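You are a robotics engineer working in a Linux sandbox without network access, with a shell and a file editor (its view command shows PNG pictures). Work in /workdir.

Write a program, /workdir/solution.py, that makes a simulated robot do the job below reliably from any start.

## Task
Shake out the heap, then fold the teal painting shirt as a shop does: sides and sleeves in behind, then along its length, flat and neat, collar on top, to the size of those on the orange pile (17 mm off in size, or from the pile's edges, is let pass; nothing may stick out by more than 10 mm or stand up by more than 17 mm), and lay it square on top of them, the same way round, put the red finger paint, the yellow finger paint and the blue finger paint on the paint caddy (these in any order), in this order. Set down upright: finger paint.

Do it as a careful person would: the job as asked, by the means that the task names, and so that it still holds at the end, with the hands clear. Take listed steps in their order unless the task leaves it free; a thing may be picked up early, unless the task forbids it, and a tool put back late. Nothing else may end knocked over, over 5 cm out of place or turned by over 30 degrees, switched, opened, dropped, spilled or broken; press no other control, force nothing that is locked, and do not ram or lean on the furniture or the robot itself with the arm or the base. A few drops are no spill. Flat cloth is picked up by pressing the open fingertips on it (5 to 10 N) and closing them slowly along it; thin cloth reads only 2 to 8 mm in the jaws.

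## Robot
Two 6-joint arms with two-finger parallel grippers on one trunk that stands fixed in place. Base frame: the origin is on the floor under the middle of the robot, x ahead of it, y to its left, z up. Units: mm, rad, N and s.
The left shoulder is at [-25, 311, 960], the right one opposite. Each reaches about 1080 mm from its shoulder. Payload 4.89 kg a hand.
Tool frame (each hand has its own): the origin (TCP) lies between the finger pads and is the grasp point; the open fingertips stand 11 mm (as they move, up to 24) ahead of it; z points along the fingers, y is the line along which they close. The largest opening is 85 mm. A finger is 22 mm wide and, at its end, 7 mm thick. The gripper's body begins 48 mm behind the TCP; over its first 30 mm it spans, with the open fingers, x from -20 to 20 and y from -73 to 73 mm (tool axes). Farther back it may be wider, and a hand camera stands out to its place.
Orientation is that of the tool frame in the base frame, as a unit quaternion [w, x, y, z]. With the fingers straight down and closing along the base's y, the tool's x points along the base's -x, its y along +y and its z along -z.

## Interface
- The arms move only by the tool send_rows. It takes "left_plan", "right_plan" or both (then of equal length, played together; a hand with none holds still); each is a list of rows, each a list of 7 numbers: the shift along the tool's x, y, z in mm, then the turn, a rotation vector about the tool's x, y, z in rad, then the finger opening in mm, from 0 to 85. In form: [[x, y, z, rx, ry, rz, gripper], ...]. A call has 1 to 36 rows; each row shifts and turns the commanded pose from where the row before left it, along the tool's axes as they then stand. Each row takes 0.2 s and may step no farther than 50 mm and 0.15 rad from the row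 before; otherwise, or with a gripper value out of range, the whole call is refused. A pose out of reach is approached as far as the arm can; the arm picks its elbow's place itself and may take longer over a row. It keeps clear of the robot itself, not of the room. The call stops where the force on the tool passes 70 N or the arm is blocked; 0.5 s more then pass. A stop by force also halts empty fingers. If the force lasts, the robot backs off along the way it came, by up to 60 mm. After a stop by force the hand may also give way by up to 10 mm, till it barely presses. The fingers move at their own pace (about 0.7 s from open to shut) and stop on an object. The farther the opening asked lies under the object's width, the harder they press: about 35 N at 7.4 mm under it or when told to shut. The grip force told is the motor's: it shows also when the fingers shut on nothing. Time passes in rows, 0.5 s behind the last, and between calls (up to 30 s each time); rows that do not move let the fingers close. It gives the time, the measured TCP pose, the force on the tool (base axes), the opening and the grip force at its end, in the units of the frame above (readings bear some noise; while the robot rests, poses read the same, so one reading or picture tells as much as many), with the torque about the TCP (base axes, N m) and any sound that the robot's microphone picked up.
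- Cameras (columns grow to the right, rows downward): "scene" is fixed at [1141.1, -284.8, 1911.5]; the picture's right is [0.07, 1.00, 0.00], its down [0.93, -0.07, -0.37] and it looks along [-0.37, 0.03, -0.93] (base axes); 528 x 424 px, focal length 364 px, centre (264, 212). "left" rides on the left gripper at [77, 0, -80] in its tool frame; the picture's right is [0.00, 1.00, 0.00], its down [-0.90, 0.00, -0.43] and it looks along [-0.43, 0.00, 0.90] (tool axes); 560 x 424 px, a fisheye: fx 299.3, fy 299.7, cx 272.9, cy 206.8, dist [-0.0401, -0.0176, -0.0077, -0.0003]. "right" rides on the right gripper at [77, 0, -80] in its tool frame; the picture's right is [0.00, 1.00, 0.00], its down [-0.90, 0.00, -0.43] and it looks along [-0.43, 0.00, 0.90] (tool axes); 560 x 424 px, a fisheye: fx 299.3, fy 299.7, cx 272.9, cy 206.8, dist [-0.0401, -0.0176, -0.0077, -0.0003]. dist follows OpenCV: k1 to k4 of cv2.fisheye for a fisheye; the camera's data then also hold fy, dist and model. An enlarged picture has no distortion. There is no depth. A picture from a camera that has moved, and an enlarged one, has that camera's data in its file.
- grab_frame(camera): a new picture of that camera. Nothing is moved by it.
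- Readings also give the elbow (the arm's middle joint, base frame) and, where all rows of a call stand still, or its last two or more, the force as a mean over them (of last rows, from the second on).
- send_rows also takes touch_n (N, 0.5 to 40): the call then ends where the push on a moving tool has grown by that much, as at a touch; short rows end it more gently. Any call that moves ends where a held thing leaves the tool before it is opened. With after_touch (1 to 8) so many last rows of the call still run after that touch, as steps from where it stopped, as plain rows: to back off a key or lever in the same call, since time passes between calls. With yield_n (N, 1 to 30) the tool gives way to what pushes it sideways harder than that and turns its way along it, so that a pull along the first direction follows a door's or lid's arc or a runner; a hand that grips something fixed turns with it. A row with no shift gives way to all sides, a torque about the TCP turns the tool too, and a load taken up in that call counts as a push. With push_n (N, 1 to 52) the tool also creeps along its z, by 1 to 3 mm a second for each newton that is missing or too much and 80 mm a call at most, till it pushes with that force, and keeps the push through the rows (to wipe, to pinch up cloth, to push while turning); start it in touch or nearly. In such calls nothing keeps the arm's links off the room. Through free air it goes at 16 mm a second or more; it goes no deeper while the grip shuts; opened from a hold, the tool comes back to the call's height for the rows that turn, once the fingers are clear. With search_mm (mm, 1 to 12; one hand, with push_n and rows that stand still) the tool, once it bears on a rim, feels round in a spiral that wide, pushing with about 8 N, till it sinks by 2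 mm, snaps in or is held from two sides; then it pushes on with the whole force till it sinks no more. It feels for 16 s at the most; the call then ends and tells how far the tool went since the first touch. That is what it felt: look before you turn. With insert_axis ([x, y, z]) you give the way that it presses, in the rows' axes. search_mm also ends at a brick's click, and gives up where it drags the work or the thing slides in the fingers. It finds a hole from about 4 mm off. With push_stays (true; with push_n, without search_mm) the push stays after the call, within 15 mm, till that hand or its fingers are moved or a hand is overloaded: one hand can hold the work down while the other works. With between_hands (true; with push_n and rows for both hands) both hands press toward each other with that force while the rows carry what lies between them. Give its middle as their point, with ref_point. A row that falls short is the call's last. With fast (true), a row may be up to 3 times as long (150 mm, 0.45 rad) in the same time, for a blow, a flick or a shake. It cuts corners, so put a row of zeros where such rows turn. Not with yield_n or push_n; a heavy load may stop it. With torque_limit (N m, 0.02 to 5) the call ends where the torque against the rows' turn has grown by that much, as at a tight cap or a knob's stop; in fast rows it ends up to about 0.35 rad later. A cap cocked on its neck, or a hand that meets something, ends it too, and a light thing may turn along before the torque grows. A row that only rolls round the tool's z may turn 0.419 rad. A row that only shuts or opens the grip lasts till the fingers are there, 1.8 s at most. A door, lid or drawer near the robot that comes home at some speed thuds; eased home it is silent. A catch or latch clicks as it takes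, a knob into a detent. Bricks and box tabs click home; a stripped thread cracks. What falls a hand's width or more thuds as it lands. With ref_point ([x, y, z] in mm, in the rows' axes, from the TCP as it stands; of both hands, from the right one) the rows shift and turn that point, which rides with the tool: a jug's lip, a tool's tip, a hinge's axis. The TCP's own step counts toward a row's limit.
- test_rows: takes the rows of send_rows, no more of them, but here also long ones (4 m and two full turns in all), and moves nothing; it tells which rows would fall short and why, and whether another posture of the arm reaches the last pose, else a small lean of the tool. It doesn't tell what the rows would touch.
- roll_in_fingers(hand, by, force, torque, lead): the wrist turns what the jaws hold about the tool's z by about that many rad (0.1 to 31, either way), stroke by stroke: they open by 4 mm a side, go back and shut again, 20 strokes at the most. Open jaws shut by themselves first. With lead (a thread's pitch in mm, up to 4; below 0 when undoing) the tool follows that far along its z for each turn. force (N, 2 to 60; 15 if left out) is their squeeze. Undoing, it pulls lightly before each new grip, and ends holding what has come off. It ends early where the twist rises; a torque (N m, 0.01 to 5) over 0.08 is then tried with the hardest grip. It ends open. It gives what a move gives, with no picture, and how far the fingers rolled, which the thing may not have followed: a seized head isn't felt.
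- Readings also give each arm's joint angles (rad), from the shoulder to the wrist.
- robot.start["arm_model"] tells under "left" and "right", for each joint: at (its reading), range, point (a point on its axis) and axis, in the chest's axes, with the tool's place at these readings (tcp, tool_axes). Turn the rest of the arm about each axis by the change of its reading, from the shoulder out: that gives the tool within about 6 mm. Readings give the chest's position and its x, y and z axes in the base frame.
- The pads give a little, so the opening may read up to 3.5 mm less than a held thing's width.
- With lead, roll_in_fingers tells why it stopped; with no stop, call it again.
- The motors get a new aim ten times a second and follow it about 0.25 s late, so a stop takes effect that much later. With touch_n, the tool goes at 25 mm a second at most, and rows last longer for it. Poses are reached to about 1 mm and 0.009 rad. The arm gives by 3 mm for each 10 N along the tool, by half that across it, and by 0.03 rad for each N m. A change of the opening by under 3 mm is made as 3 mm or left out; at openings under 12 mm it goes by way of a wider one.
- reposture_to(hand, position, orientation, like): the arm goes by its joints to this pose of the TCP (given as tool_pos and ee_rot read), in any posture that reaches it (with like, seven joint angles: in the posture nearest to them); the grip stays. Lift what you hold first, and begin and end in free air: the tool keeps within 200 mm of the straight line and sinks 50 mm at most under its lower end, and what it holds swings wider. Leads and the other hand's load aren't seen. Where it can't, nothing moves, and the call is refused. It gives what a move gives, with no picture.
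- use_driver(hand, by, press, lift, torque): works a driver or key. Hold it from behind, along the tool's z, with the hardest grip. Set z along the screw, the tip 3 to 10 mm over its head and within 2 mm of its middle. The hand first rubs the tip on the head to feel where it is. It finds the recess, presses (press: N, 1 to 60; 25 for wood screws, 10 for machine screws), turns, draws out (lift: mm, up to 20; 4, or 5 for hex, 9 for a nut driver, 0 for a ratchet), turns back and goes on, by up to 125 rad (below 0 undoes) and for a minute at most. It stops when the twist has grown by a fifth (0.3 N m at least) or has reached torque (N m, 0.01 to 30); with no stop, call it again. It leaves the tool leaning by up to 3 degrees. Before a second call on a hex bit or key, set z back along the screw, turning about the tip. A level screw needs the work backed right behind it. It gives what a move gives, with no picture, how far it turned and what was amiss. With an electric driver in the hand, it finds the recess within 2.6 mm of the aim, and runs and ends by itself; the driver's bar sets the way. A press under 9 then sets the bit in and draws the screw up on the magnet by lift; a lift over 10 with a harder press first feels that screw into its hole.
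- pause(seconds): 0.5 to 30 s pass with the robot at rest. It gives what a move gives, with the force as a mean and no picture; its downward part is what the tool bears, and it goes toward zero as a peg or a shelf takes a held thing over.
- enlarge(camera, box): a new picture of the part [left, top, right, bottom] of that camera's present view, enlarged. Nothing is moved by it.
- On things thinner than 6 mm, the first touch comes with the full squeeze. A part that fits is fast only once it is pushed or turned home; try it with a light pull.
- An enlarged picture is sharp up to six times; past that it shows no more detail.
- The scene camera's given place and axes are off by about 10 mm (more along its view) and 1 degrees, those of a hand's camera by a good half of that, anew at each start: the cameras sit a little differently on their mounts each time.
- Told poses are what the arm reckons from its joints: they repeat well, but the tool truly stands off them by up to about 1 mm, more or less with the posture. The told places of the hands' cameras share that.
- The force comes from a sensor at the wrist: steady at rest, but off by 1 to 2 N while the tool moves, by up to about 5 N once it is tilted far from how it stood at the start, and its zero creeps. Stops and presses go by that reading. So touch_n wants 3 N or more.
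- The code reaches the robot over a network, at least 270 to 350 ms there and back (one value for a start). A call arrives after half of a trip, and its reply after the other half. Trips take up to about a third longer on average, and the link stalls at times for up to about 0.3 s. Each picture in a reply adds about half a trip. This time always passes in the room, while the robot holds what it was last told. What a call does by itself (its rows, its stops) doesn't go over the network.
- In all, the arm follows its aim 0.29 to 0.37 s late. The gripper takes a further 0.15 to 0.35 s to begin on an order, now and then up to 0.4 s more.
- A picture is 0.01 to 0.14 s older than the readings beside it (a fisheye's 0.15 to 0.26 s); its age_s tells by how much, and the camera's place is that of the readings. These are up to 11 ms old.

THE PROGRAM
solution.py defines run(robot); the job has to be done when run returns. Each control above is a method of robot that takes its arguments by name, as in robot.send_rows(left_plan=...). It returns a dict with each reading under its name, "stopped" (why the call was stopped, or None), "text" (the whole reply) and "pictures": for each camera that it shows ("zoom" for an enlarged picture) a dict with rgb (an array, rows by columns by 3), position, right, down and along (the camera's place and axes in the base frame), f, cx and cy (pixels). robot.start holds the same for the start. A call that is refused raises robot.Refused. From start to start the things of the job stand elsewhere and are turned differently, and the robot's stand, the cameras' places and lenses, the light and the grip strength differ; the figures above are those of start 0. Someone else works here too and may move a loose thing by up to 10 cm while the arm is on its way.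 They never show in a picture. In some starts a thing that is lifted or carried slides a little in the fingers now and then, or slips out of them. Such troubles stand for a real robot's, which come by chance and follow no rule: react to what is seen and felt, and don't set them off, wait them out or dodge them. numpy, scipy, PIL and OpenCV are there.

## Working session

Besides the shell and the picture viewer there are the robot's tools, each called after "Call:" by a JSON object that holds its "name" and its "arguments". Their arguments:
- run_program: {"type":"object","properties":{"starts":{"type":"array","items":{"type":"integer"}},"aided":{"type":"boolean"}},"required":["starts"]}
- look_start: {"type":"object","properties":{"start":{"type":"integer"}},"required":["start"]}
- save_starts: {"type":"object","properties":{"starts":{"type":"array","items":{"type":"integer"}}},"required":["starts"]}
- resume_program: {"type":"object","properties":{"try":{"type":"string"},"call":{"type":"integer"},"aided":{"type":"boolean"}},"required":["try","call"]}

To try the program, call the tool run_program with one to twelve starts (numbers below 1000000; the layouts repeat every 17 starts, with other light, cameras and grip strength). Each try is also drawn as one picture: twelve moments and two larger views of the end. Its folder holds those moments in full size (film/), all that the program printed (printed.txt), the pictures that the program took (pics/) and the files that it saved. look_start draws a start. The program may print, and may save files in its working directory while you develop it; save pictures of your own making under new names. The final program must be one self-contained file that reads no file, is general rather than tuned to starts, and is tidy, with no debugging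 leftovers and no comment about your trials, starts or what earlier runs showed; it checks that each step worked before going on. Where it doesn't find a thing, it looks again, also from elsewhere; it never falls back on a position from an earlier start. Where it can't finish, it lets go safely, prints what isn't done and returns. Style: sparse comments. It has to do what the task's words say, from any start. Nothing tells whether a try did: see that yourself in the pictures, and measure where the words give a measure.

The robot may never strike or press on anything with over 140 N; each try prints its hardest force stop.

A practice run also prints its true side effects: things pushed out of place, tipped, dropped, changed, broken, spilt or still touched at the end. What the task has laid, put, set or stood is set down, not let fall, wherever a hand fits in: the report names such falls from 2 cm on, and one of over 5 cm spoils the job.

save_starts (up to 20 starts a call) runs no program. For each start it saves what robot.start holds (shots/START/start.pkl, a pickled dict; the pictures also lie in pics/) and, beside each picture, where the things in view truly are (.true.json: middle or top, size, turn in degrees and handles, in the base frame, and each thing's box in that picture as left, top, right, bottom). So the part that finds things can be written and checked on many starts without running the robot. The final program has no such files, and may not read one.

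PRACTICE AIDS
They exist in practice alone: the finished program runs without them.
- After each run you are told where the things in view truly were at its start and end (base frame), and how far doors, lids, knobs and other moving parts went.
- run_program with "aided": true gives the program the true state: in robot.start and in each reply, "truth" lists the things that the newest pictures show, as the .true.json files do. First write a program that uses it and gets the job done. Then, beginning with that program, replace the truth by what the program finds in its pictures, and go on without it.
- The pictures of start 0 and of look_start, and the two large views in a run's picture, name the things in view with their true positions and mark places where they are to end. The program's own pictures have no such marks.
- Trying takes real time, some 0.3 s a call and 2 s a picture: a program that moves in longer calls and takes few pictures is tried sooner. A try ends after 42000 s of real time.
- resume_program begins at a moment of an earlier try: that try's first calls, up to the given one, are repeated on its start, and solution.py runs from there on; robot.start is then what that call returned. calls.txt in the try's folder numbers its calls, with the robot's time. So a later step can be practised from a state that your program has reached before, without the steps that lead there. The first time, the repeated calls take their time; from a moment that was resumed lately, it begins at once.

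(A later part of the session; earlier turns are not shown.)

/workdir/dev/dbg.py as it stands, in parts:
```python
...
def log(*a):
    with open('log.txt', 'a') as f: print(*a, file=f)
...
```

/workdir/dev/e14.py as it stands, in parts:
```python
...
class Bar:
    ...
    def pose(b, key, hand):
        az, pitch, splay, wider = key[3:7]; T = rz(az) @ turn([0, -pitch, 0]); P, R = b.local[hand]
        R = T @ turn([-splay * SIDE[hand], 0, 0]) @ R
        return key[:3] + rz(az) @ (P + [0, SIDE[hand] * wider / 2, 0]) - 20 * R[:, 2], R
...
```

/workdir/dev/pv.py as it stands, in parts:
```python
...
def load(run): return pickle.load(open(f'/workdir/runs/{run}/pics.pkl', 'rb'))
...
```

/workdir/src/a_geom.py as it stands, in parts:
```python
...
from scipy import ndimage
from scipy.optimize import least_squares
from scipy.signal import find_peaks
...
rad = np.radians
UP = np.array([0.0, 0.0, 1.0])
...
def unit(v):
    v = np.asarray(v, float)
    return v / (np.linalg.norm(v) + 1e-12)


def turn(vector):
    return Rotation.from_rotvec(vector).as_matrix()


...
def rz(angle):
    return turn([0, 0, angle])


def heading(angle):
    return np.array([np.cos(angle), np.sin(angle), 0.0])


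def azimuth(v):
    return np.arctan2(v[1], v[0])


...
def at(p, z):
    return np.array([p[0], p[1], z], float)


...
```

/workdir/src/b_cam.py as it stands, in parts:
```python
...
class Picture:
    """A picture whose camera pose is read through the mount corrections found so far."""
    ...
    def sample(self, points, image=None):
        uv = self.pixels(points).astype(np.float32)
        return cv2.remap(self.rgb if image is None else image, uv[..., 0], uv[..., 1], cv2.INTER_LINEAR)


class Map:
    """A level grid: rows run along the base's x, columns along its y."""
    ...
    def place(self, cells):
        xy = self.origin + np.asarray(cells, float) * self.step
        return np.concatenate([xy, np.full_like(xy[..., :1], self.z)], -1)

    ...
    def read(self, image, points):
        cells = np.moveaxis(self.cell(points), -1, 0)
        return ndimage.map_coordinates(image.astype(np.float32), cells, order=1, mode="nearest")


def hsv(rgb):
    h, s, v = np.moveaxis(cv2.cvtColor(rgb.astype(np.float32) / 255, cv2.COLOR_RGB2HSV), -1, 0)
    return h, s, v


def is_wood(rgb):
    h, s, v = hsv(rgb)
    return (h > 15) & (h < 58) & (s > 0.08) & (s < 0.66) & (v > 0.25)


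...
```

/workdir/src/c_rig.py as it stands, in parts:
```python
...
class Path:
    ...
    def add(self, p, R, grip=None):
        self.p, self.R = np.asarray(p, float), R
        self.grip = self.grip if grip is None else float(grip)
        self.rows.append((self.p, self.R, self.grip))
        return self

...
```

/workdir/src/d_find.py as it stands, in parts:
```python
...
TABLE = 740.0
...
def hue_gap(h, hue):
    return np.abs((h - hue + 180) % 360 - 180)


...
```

View /workdir/pics/st.png

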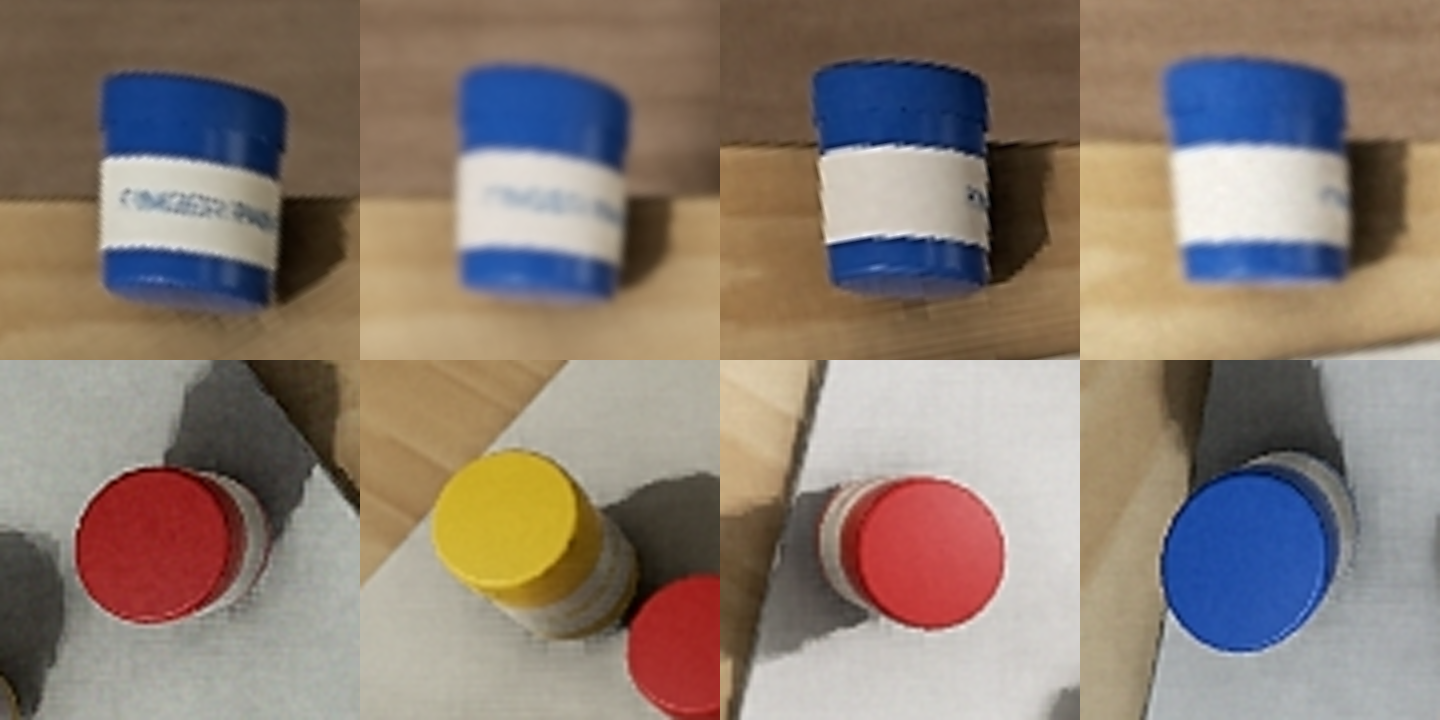

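```bash
cd /workdir && cat > src/d_pots.py <<'E'
POT_RADIUS, POT_HEIGHT = 21.0, 52.0
PAINT_HUES = {"red": (358, 15), "yellow": (53, 9), "blue": (220, 20)}
CADDY, CADDY_FLOOR, CADDY_RIM = np.array([130.0, 125.0]), TABLE + 14, TABLE + 36


def pot_skin():
    """Points on a pot about its middle, their normals times their areas, and whether they are painted."""
    skin = []
    for e in map(heading, rad(np.arange(0, 360, 15))):
        skin += [(20.5 * e + z * UP, 4.3 * 5.4 * e, not -16 < z < 6) for z in np.linspace(-23.8, 23.8, 12)]
        skin += [(r * e + 26 * end * UP, 4.2 * 0.26 * r * end * UP, True) for r in np.arange(2.1, 21, 4.2) for end in (1, -1)]
    return [np.array(part) for part in zip(*skin)]


def upright_to(axis):
    """The least turn that takes the vertical to an axis."""
    return turn(np.arccos(np.clip(axis[2], -1, 1)) * heading(azimuth(axis) + np.pi / 2))


def paint(picture, colour):
    """How much each pixel looks like the paint and like the label, with the light's cast taken out."""
    wood = np.median(picture.rgb[is_wood(picture.rgb)], axis=0)
    h, s, v = hsv(np.clip(picture.rgb * (np.array([1.0, 0.83, 0.57]) * wood[0] / wood), 0, 255))
    hue, width = PAINT_HUES[colour]
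    painted = np.clip((width - hue_gap(h, hue)) / 4 + 0.5, 0, 1) * np.clip((s - 0.25) / 0.15, 0, 1) * (v > 0.1)
    return painted.astype(np.float32), np.clip((0.33 - s) / 0.12, 0, 1).astype(np.float32)


def find_pot(picture, colour, grid, floor):
    """The middle and the axis, toward the lid, of a pot within the grid, or None."""
    painted, pale = paint(picture, colour)
    points, areas, coloured = pot_skin()
    origin = picture.pose()[0]

    def agreement(centres, axis):
        Q = upright_to(axis)
        places = centres[:, None] + points @ Q.T
        facing = np.maximum(0, areas @ Q.T @ unit(origin - centres.mean(0)))
        return (np.where(coloured, 2 * picture.sample(places, painted) - 1, 0.5 * picture.sample(places, pale) - 0.25)
                @ facing) / (np.pi * POT_RADIUS ** 2)

    def resting(p, axis):
        return at(p, floor + POT_HEIGHT / 2 * abs(axis[2]) + POT_RADIUS * np.hypot(*axis[:2]))

    def refined(p, axis):
        def placed(x):
            leaning = unit(axis + upright_to(axis) @ [x[2], x[3], 0] / 40)
            return resting(p[:2] + x[:2], leaning), leaning

        fit = minimize(lambda x: 0.004 * np.hypot(x[2], x[3]) - agreement(placed(x)[0][None], placed(x)[1])[0], np.zeros(4),
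                       method="Nelder-Mead", options=dict(initial_simplex=4 * np.eye(5, 4), xatol=0.2, fatol=0.002))
        return -fit.fun, *placed(fit.x)

    cover = ndimage.uniform_filter(picture.sample(grid.points, painted), int(40 / grid.step))
    seen = grid.place(np.unravel_index(np.argmax(cover), cover.shape))
    trials = []
    for axis in [UP, -UP] + [heading(az) for az in rad(np.arange(0, 360, 30))]:
        centres = Map(seen, 36, resting(seen, axis)[2], 4.0).points.reshape(-1, 3)
        scores = agreement(centres, axis)
        trials.append((scores.max() - 0.05 * (axis[2] < 0), centres[scores.argmax()], axis))
    score, centre, axis = max((refined(p, axis) for _, p, axis in sorted(trials, key=lambda t: -t[0])[:3]),
                              key=lambda fit: fit[0] - 0.05 * (fit[2][2] < 0.9))
    return (centre, axis, score) if score > 0.5 else None


def find_caddy(pictures, near, half):
    """The middle and heading of the caddy, by its light rim between darker walls, or None."""
    best = 0.0, None, None
    for step, reach, headings in ((2.0, half, np.arange(0, 90, 3)), (1.0, 6, np.arange(-2, 93, 1))):
        if best[1] is not None:
            near, headings = best[1], np.degrees(best[2]) + np.r_[-3:4, 87:94]
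        best = 0.0, None, None
        grid = Map([0, 0], reach + 75, 0.0, step)
        for az in rad(headings):
            places = at(near, CADDY_RIM) + grid.points @ rz(az).T
            score = 0.0
            for picture in pictures:
                tone = np.log(picture.sample(places).astype(np.float32)[..., :2].sum(-1) + 30)
                for axis in (0, 1):
                    rim = -ndimage.gaussian_filter1d(tone, 2.2 / step, axis, order=2) / step ** 2
                    rim = ndimage.uniform_filter1d(np.tanh(rim / 0.02), int(106 / step), 1 - axis)
                    for side in (1, -1):
                        score += np.sqrt(np.maximum(0.01, np.roll(rim, round(side * (CADDY[axis] / 2 - 2.5) / step), axis)))
            rand = int(72 / step)
            score = score[rand:-rand, rand:-rand] / (4 * len(pictures))
            if score.max() > best[0]:
                best = score.max(), places[rand:-rand, rand:-rand].reshape(-1, 3)[score.argmax()], az
    return best


E
sed -i 's/from scipy.optimize import least_squares/from scipy.optimize import least_squares, minimize/' src/a_geom.py
cat > dev/tpot.py <<'E'
import json, time
exec(open('/workdir/dev/pv.py').read())
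np.set_printoptions(precision=1, suppress=True)
for s, (raw, m) in pickle.load(open('/tmp/cal005.pkl', 'rb')).items():
    P = [Picture(d, c, m) for d, c in raw]; T = json.load(open(f'/workdir/shots/{s%17}/pics/000_scene.true.json'))['things']
    pots = [t for t in T if t['name'] == 'finger paint']; cad = [t for t in T if 'caddy' in t['name']][0]
    for p in (P[4], P[-2], P[-1]):
        out = []; t0 = time.time()
        for c, t in zip(PAINT_HUES, pots):
            r = find_pot(p, c, Map(np.add(pots[0]['centre'], [0, -50, 0]), 260, 780, 3.0), 745)
            out.append('-' if r is None else f"{c[0]}{r[0]-t['centre']} {np.degrees(np.arccos(r[1][2])):.0f}/{t['tilt']} s{r[2]:.2f}")
        t1 = time.time(); sc, c, az = find_caddy([p], np.add(cad['centre'], [-60, 50, 0]), 200)
        print(s, p.camera[0], *out, '| caddy', (c - cad['centre'])[:2], round((np.degrees(az) - cad['yaw'] + 45) % 180 - 45), round(sc, 2), round(t1 - t0, 1), round(time.time() - t1, 1))
E
python3 dev/tpot.py
```

```text
17 s r[-1.2 -2.2 -0.7] 1/0 s1.06 y[-1.8 -8.   4.5] 19/0 s0.89 b[-3.3 -3.1  3.8] 5/14 s1.05 | caddy [ 0.2 -0.8] 0 0.99 1.1 0.2
17 r r[ 1.8 -3.4  3.9] 17/0 s0.96 - b[ -6.5 -28.   -1.7] 87/14 s0.68 | caddy [-0.7 -1.2] 0 0.87 1.4 0.3
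17 r r[21.   1.1  0.2] 74/0 s1.01 y[34.1  1.3 -5.8] 90/0 s0.51 - | caddy [-1.7 -1.5] 0 0.86 1.5 0.3
20 s r[ 0.2 -4.2  1.1] 6/0 s1.01 y[ 1.1 -5.8  3.1] 13/0 s0.94 b[-0.2 -2.6  0.7] 5/0 s1.02 | caddy [-15.2  -1.7] 0 0.93 1.2 0.3
20 r r[ 3.2 -3.3  3.6] 15/0 s0.94 - b[  9.2 -22.7  -2.4] 82/0 s0.82 | caddy [-1.5 23. ] 1 0.75 1.6 0.3
20 r r[5.2 0.6 4.4] 19/0 s0.97 - - | caddy [ 0.8 -1.9] 0 0.93 1.5 0.3
22 s r[ 1.7 -2.  -0.3] 2/0 s1.05 y[ 3.7 -1.9  1.3] 7/0 s0.53 b[2.7 3.8 9.8] 84/88 s0.87 | caddy [3.  0.3] 0 0.97 1.0 0.2
22 r r[ 18.  -21.1  -3.7] 85/0 s0.88 - - | caddy [-12.8  36. ] 0 0.72 1.2 0.2
22 r r[28.1 -0.4 -1.9] 80/0 s0.99 - - | caddy [0.8 0.5] 0 0.84 1.3 0.3
24 s r[ 0.7 -5.3  2.8] 12/0 s1.00 y[ 1.1 -8.4  4.8] 21/0 s0.70 b[-0.6 -4.4  2.4] 11/0 s0.97 | caddy [-14.4  26.5] -1 0.81 1.2 0.2
24 r r[23.  -3.1 -1.2] 78/0 s0.98 - b[ 13.  -14.3   0.4] 74/0 s0.88 | caddy [-15.6  31.4] 1 0.7 1.3 0.3
24 r r[20.4  4.9  0.1] 75/0 s0.95 y[31.8  7.  -6. ] 90/0 s0.74 - | caddy [-1.9 -1.8] 0 0.87 1.3 0.3
28 s r[-0.9 -1.8 -0.4] 2/0 s1.04 y[-0.8 -4.9  3. ] 13/0 s0.84 b[-0.5  1.2  9.3] 82/87 s0.92 | caddy [ 3.3 21.7] 92 0.78 0.9 0.2
28 r r[ 18.9 -13.4  -1.9] 80/0 s0.91 y[ 27.5 -24.2  -5.4] 91/0 s0.52 b[-1.5 -0.2  8.9] 83/87 s0.57 | caddy [-45.4   8.1] 91 0.75 1.1 0.2
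28 r r[24.   2.6 -1.5] 79/0 s1.02 y[34.7 -7.2 -4.8] 93/0 s0.63 - | caddy [-51.5   8.3] 91 0.73 1.0 0.2
30 s r[ 3.1 -0.6  0.8] 5/0 s1.00 y[ 5.  -1.5  2.8] 12/0 s0.72 b[ 1.6 -1.   1.9] 9/0 s0.97 | caddy [1.1 2.1] 0 0.94 0.7 0.2
30 r r[21.9 -8.8 -1.5] 79/0 s0.95 - b[ 17.  -15.2  -5.8] 89/0 s0.56 | caddy [-0.2  3.1] 89 0.72 1.0 0.2
30 r r[21.1 15.9 -1.3] 79/0 s0.96 y[33.6  7.3 -6. ] 90/0 s0.88 - | caddy [-0.6  1.7] 89 0.78 1.2 0.3
31 s r[ 2.  -0.6 -0.9] 0/0 s1.03 y[ 2.2 -2.   0.9] 6/0 s0.99 b[ 1.2 -0.1 -0.6] 1/0 s1.02 | caddy [2.5 1.2] 0 0.99 1.0 0.2
31 r r[ 5.  -2.3  4. ] 17/0 s0.97 y[ 25.7 -25.8  -5.9] 90/0 s0.51 b[  1.5 -23.9  -2.5] 82/0 s0.96 | caddy [1.7 0.5] 0 0.92 1.2 0.2
31 r r[23.2  2.9  0.4] 74/0 s1.01 y[ 29.8 -12.7  -5.2] 88/0 s0.91 - | caddy [2.2 0.2] 0 0.88 1.2 0.3
```

```bash
cd /workdir && cat > /tmp/a.py <<'E'
import json
exec(open('/workdir/dev/pv.py').read())
rows=[]
for s, (raw, m) in pickle.load(open('/tmp/cal005.pkl', 'rb')).items():
    P = [Picture(d, c, m) for d, c in raw]; T = json.load(open(f'/workdir/shots/{s%17}/pics/000_scene.true.json'))['things']
    pots = [t for t in T if t['name'] == 'finger paint']; row=[]; out=[]
    for p in (P[4], P[-2], P[-1]):
        g=Map(np.mean([t['centre'] for t in pots],0),100,798,1.0)
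        row+= [p.sample(g.points), (np.dstack([p.sample(g.points,paint(p,c)[0]) for c in PAINT_HUES])*255).astype(np.uint8)]
        wood = np.median(p.rgb[is_wood(p.rgb)], axis=0)
        lid=[np.median(p.sample(Map(t['centre'],10,798).points).reshape(-1,3),0) for t in pots]
        h,sa,v=hsv(np.clip(np.array([lid])*(np.array([1,.83,.57])*wood[0]/wood),0,255))
        hw=hsv(np.clip(p.rgb[is_wood(p.rgb)][None]*(np.array([1,.83,.57])*wood[0]/wood),0,255))
        out.append(f"{wood.astype(int)} h{h[0].round()} s{sa[0].round(2)} w{np.percentile(hw[0],[50,99]).round()}")
    print(s,*out); rows.append(np.hstack(row))
cv2.imwrite('pics/st.png',np.vstack(rows)[...,::-1])
E
python3 /tmp/a.py
```

```text
17 [163 142 103] h[  2.  48. 217.] s[0.79 0.78 0.86] w[36. 41.] [180 158 121] h[  7.  44. 215.] s[0.6  0.52 0.75] w[35. 40.] [204 176 135] h[ 3. 46.  0.] s[0.77 0.55 0.  ] w[37. 45.]
20 [172 155 123] h[  2.  47. 216.] s[0.79 0.77 0.75] w[36. 39.] [201 182 151] h[  7.  45. 209.] s[0.6  0.52 0.58] w[37. 42.] [221 203 170] h[ 4. 43.  0.] s[0.73 0.47 0.  ] w[36. 43.]
22 [166 138  96] h[  2.  49. 272.] s[0.8  0.8  0.27] w[36. 50.] [176 154 121] h[  9.  45. 240.] s[0.5  0.59 0.28] w[36. 41.] [188 163 126] h[ 6. 44.  0.] s[0.64 0.45 0.  ] w[37. 44.]
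24 [208 186 147] h[  4.  46. 216.] s[0.71 0.69 0.63] w[35. 38.] [192 168 128] h[  6.  45. 216.] s[0.61 0.44 0.59] w[36. 42.] [200 177 135] h[ 3. 47.  0.] s[0.81 0.66 0.  ] w[36. 44.]
28 [167 135  92] h[  2.  48. 236.] s[0.81 0.79 0.45] w[36. 48.] [189 164 127] h[  9.  47. 354.] s[0.57 0.49 0.18] w[37. 44.] [210 183 141] h[ 5. 46.  0.] s[0.75 0.54 0.  ] w[38. 45.]
30 [211 190 152] h[  4.  46. 213.] s[0.75 0.71 0.59] w[36. 38.] [201 176 138] h[  6.  43. 213.] s[0.58 0.43 0.43] w[36. 39.] [192 168 135] h[ 4. 47.  0.] s[0.82 0.71 0.  ] w[37. 44.]
31 [182 151 104] h[  2.  49. 218.] s[0.79 0.76 0.73] w[36. 43.] [196 173 126] h[  6.  47. 217.] s[0.59 0.59 0.6 ] w[34. 38.] [195 169 125] h[ 4. 47.  0.] s[0.78 0.5  0.  ] w[38. 47.]
```

View /workdir/pics/st.png

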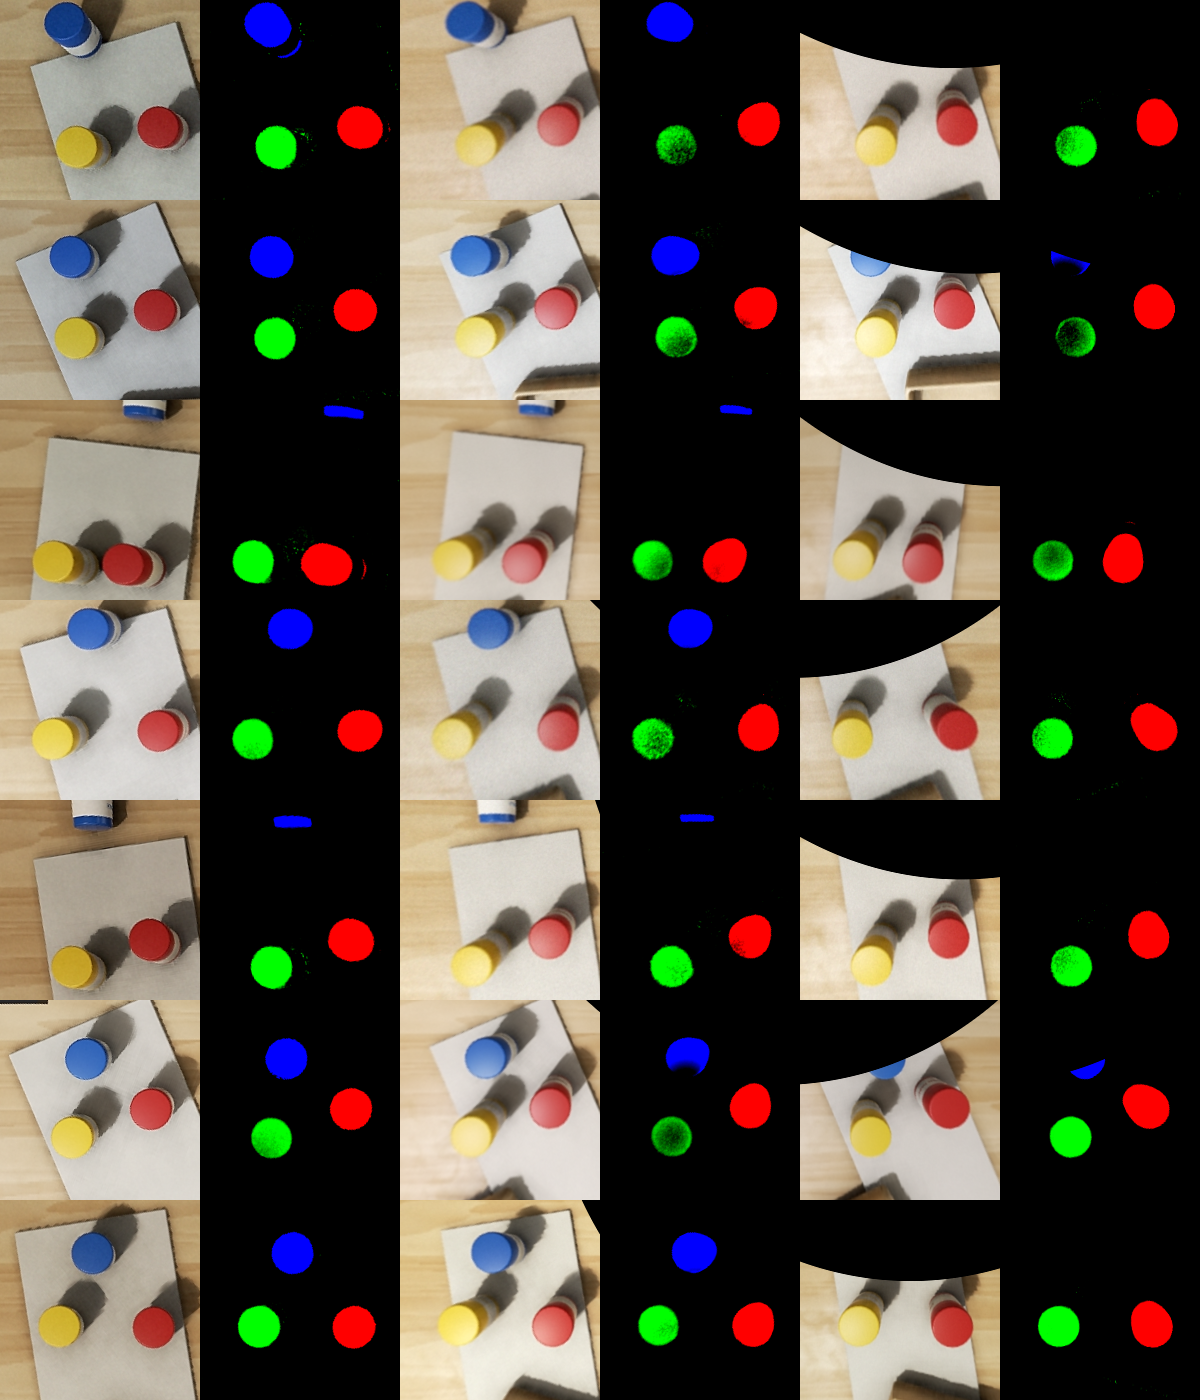

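```bash
cd /workdir && cat > /tmp/a.py <<'E'
import json
exec(open('/workdir/dev/pv.py').read())
rows=[]
for s, (raw, m) in pickle.load(open('/tmp/cal005.pkl', 'rb')).items():
    P = [Picture(d, c, m) for d, c in raw]; T = json.load(open(f'/workdir/shots/{s%17}/pics/000_scene.true.json'))['things']
    cad = [t for t in T if 'caddy' in t['name']][0]; row=[]
    for p in (P[4], P[-2], P[-1]):
        g=Map([0,0],100,0,1.0); row.append(p.sample(at(cad['centre'],776)+g.points@rz(rad(cad['yaw'])).T))
    rows.append(np.vstack(row))
cv2.imwrite('pics/st.png',np.hstack(rows)[...,::-1])
E
python3 /tmp/a.py
```

```text
(no output)
```

View /workdir/pics/st.png

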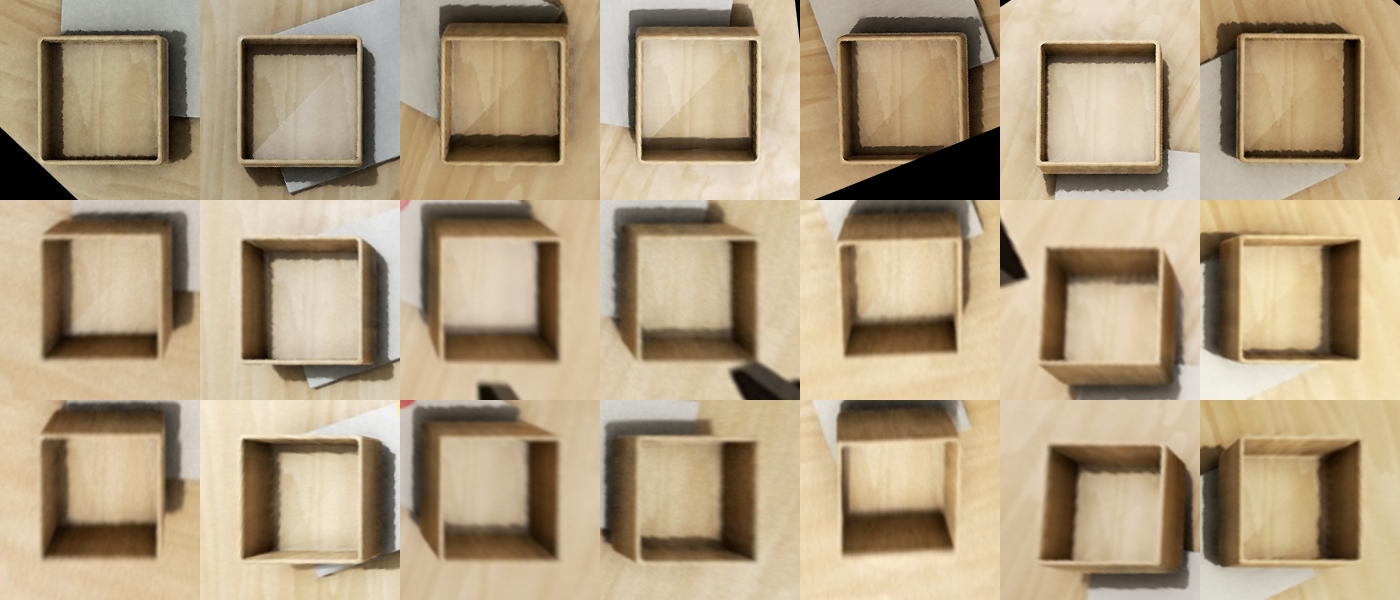

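```bash
cd /workdir && cat > src/d_pots.py <<'E'
POT_RADIUS, POT_HEIGHT = 21.0, 52.0
PAINT_HUES = {"red": (2, 17), "yellow": (52, 11.5), "blue": (217, 20)}
CADDY, CADDY_FLOOR, CADDY_RIM = np.array([130.0, 125.0]), TABLE + 14, TABLE + 36


def pot_skin():
    """Points on the painted parts of a pot, about its middle, and their normals times their areas."""
    skin = []
    for e in map(heading, rad(np.arange(0, 360, 10))):
        skin += [(20.5 * e + z * UP, 3 * 3.6 * e) for z in (-24.5, -21.5, -18.5, 9.5, 12.5, 15.5, 18.5, 21.5, 24.5)]
        skin += [(r * e + 26 * end * UP, 3 * 0.175 * r * end * UP) for r in np.arange(1.5, 21, 3) for end in (1, -1)]
    return [np.array(part) for part in zip(*skin)]


def upright_to(axis):
    """The least turn that takes the vertical to an axis."""
    return turn(np.arccos(np.clip(axis[2], -1, 1)) * heading(azimuth(axis) + np.pi / 2))


def paint(picture, colour):
    """How much each pixel looks like the paint, with the light's cast taken out."""
    wood = np.median(picture.rgb[is_wood(picture.rgb)], axis=0)
    h, s, v = hsv(cv2.GaussianBlur(picture.rgb * (np.array([1.0, 0.83, 0.57]) * wood[0] / wood), (0, 0), 0.8))
    hue, width = PAINT_HUES[colour]
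    return (np.clip((width - hue_gap(h, hue)) / 3 + 0.5, 0, 1) * np.clip((s - 0.2) / 0.15, 0, 1) * (v > 0.1)).astype(np.float32)


def find_pot(picture, colour, grid, floor):
    """The middle and the axis, toward the lid, of a pot within the grid, or None."""
    painted, origin = paint(picture, colour), picture.pose()[0]
    points, areas = pot_skin()

    def agreement(centres, axis):
        Q = upright_to(axis)
        normals = areas @ Q.T
        facing = np.maximum(0, normals @ unit(origin - centres.mean(0)))
        # Paint in the shade often doesn't show, so missing it costs little there.
        lit = np.clip(normals[:, 2] / np.linalg.norm(normals, axis=1), 0.15, 1)
        seen = picture.sample(centres[:, None] + points @ Q.T, painted)
        return (seen - lit * (1 - seen)) @ facing / (np.pi * POT_RADIUS ** 2)

    def resting(p, axis):
        return at(p, floor + POT_HEIGHT / 2 * abs(axis[2]) + POT_RADIUS * np.hypot(*axis[:2]))

    def refined(p, axis):
        def placed(x):
            leaning = unit(axis + upright_to(axis) @ [x[2], x[3], 0] / 40)
            leaning = leaning if axis[2] else unit(at(leaning, 0))
            return resting(p[:2] + x[:2], leaning), leaning

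        fit = minimize(lambda x: 0.002 * np.hypot(x[2], x[3]) * abs(axis[2]) - agreement(placed(x)[0][None], placed(x)[1])[0],
                       np.zeros(4), method="Nelder-Mead", options=dict(initial_simplex=4 * np.eye(5, 4), xatol=0.2, fatol=0.002))
        return -fit.fun, *placed(fit.x)

    cover = ndimage.uniform_filter(picture.sample(grid.points, painted), int(40 / grid.step))
    seen = grid.place(np.unravel_index(np.argmax(cover), cover.shape))
    trials = []
    for axis in [UP] + [heading(az) for az in rad(np.arange(0, 360, 20))]:
        centres = Map(seen, 40, resting(seen, axis)[2], 4.0).points.reshape(-1, 3)
        scores = agreement(centres, axis)
        trials.append((scores.max() + axis[2], centres[scores.argmax()], axis))
    score, centre, axis = max((refined(p, axis) for _, p, axis in sorted(trials, key=lambda t: -t[0])[:3]),
                              key=lambda fit: fit[0] + 0.12 * fit[2][2])
    return (centre, axis, score) if score > 0.4 else None


def rim_scores(picture, places, az, step):
    """How well a caddy fits at each place: its rim is light, and a dark wall shows on the camera's side of it."""
    tone = np.log(picture.sample(places).astype(np.float32)[..., :2].sum(-1) + 30)
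    view = (picture.pose()[0] - places) @ rz(az)
    score = 0.0
    for axis in (0, 1):
        ridge = -ndimage.gaussian_filter1d(tone, 2.2 / step, axis, order=2) / step ** 2
        wall = np.clip(view[..., axis] / view[..., 2] / 0.2, -1, 1)
        drop = tone - np.where(wall > 0, np.roll(tone, -round(5 / step), axis), np.roll(tone, round(5 / step), axis))
        line = np.tanh(ridge / 0.025) + np.abs(wall) * np.tanh(drop / 0.4)
        line = np.sqrt(np.maximum(0.01, ndimage.uniform_filter1d(line, int(106 / step), 1 - axis)))
        score += sum(np.roll(line, round(side * (CADDY[axis] / 2 - 2.5) / step), axis) for side in (1, -1)) / 4
    return score


def find_caddy(pictures, near, half):
    """The middle and heading of the caddy, or None."""
    headings = rad(np.arange(0, 180, 3))
    for step, reach in ((1.5, half), (1.0, 6)):
        grid, rim, fits = Map([0, 0], reach + 75, 0.0, step), int(72 / step), []
        for az in headings:
            places = at(near, CADDY_RIM) + grid.points @ rz(az).T
            score = np.mean([rim_scores(picture, places, az, step) for picture in pictures], axis=0)[rim:-rim, rim:-rim]
            fits.append((score.max(), places[rim:-rim, rim:-rim].reshape(-1, 3)[score.argmax()], az))
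        score, near, az = max(fits, key=lambda fit: fit[0])
        headings = az + rad(np.arange(-3, 4))
    return score, near, az


E
python3 dev/tpot.py
```

```text
17 s r[-0.9 -1.7 -1. ] 0/0 s1.11 y[-1.  -1.1 -0.2] 2/0 s1.07 b[-0.5 -0.3  4.6] 8/14 s1.11 | caddy [-0.1 -1.4] 0 1.24 1.2 1.0
17 r r[-1.1 -1.3 -0.9] 0/0 s1.10 y[-1.3 -1.9 -0.9] 0/0 s0.84 b[-4.2  1.3  2.1] 0/14 s0.86 | caddy [-1.7 -1.5] 0 1.23 1.7 1.3
17 r r[-0.5 -1.2 -0.6] 1/0 s1.12 y[ 0.3 -1.3 -0.9] 0/0 s0.90 - | caddy [-2.  -2.2] 0 1.17 2.1 1.2
20 s r[-0.2  0.4  1.5] 7/0 s1.08 y[ 1.3 -1.9 -1. ] 0/0 s1.06 b[-0.1 -0.6  0. ] 3/0 s1.04 | caddy [ 0.7 -0.9] -1 1.2 1.2 0.9
20 r r[ 0.9 -1.  -0.9] 0/0 s1.09 y[ 1.6 -1.  -1. ] 0/0 s0.96 b[-0.   0.9 -1. ] 0/0 s0.95 | caddy [ 0.3 -1.4] 0 1.23 2.0 1.5
20 r r[ 1.3 -0.6 -0.9] 0/0 s1.10 y[ 1.5  0.1 -1. ] 0/0 s0.85 - | caddy [ 0.3 -1.4] 0 1.25 2.3 1.4
22 s r[ 2.1 -0.9 -0.3] 2/0 s1.17 y[ 2.1 -1.6 -0.8] 0/0 s1.01 b[4.8 3.4 7. ] 90/88 s0.74 | caddy [ 3.2 -0.2] 0 1.28 1.5 1.2
22 r r[ 1.8 -0.7 -1. ] 0/0 s1.09 y[ 2.7 -1.8 -0.7] 1/0 s0.83 b[5.2 2.2 7. ] 90/88 s0.57 | caddy [ 1.8 -0.7] 0 1.18 2.1 1.5
22 r r[ 2.6 -0.3 -0.6] 1/0 s1.14 y[ 3.4 -0.7 -0.9] 0/0 s0.83 - | caddy [0.8 0.5] 0 1.18 2.8 1.6
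24 s r[-0.6 -0.9 -0.5] 1/0 s1.10 y[-0.  -2.5 -0.9] 0/0 s1.01 b[-2.3 -1.3  0.7] 5/0 s0.98 | caddy [-1.8 -0.7] -1 1.24 1.6 1.4
24 r r[ 0.2 -0.9 -0.9] 0/0 s1.11 y[-0.1 -2.4 -0.5] 1/0 s0.96 b[-1.1 -0.4 -0.9] 0/0 s0.92 | caddy [-1.6 -1.2] 0 1.18 2.4 1.6
24 r r[ 0.1 -0.6 -0.7] 1/0 s1.13 y[-0.1 -1.4 -0.6] 1/0 s0.96 - | caddy [-1.9 -1.8] -1 1.15 2.8 1.6
28 s r[-0.3 -0.7 -0.7] 1/0 s1.11 y[-1.1 -1.4 -1. ] 0/0 s1.06 b[1.6 1.3 6. ] 90/87 s0.77 | caddy [-0.7 -0.5] 1 1.14 1.5 1.2
28 r r[-0.7 -0.6 -0.9] 0/0 s1.09 y[ 0.7 -2.  -0.6] 1/0 s0.91 b[1.6 0.5 6. ] 90/87 s0.58 | caddy [-7.   0.9] 1 1.02 2.1 1.3
28 r r[-0.1 -0.4 -0.8] 1/0 s1.11 y[ 0.  -1.3 -0.7] 1/0 s0.86 - | caddy [-8.8 -0.2] 2 0.89 2.6 1.5
30 s r[0.9 2.6 0.6] 5/0 s1.07 y[ 2.8  1.3 -0.8] 1/0 s1.04 b[ 0.8  1.6 -0.3] 2/0 s0.98 | caddy [1.1 2.1] 0 1.25 1.5 1.3
30 r r[ 1.5  0.9 -0.9] 0/0 s1.10 y[ 1.8  1.7 -0.9] 0/0 s0.86 b[-0.2  2.8 -0.9] 0/0 s0.65 | caddy [-4.   7.3] -1 1.01 2.3 1.3
30 r r[ 1.2  1.  -0.7] 1/0 s1.10 y[ 3.4  2.2 -0.9] 0/0 s0.97 - | caddy [-2.4  0.8] -2 1.06 2.2 1.1
31 s r[ 1.7  0.2 -0.3] 2/0 s1.06 y[-0.8  2.1  2.3] 10/0 s1.07 b[0.4 1.4 0.2] 3/0 s1.03 | caddy [2.1 1.8] 0 1.2 1.1 0.9
31 r r[ 1.9 -0.6 -0.6] 1/0 s1.11 y[ 2.  -0.8 -1. ] 0/0 s0.87 b[ 1.   0.7 -1. ] 0/0 s0.98 | caddy [ 1.4 -0.4] -1 1.28 1.4 1.1
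31 r r[ 2.8  0.2 -0.9] 0/0 s1.12 y[ 3.2  0.1 -1. ] 0/0 s0.97 - | caddy [1.7 0.3] -1 1.17 2.3 1.0
```

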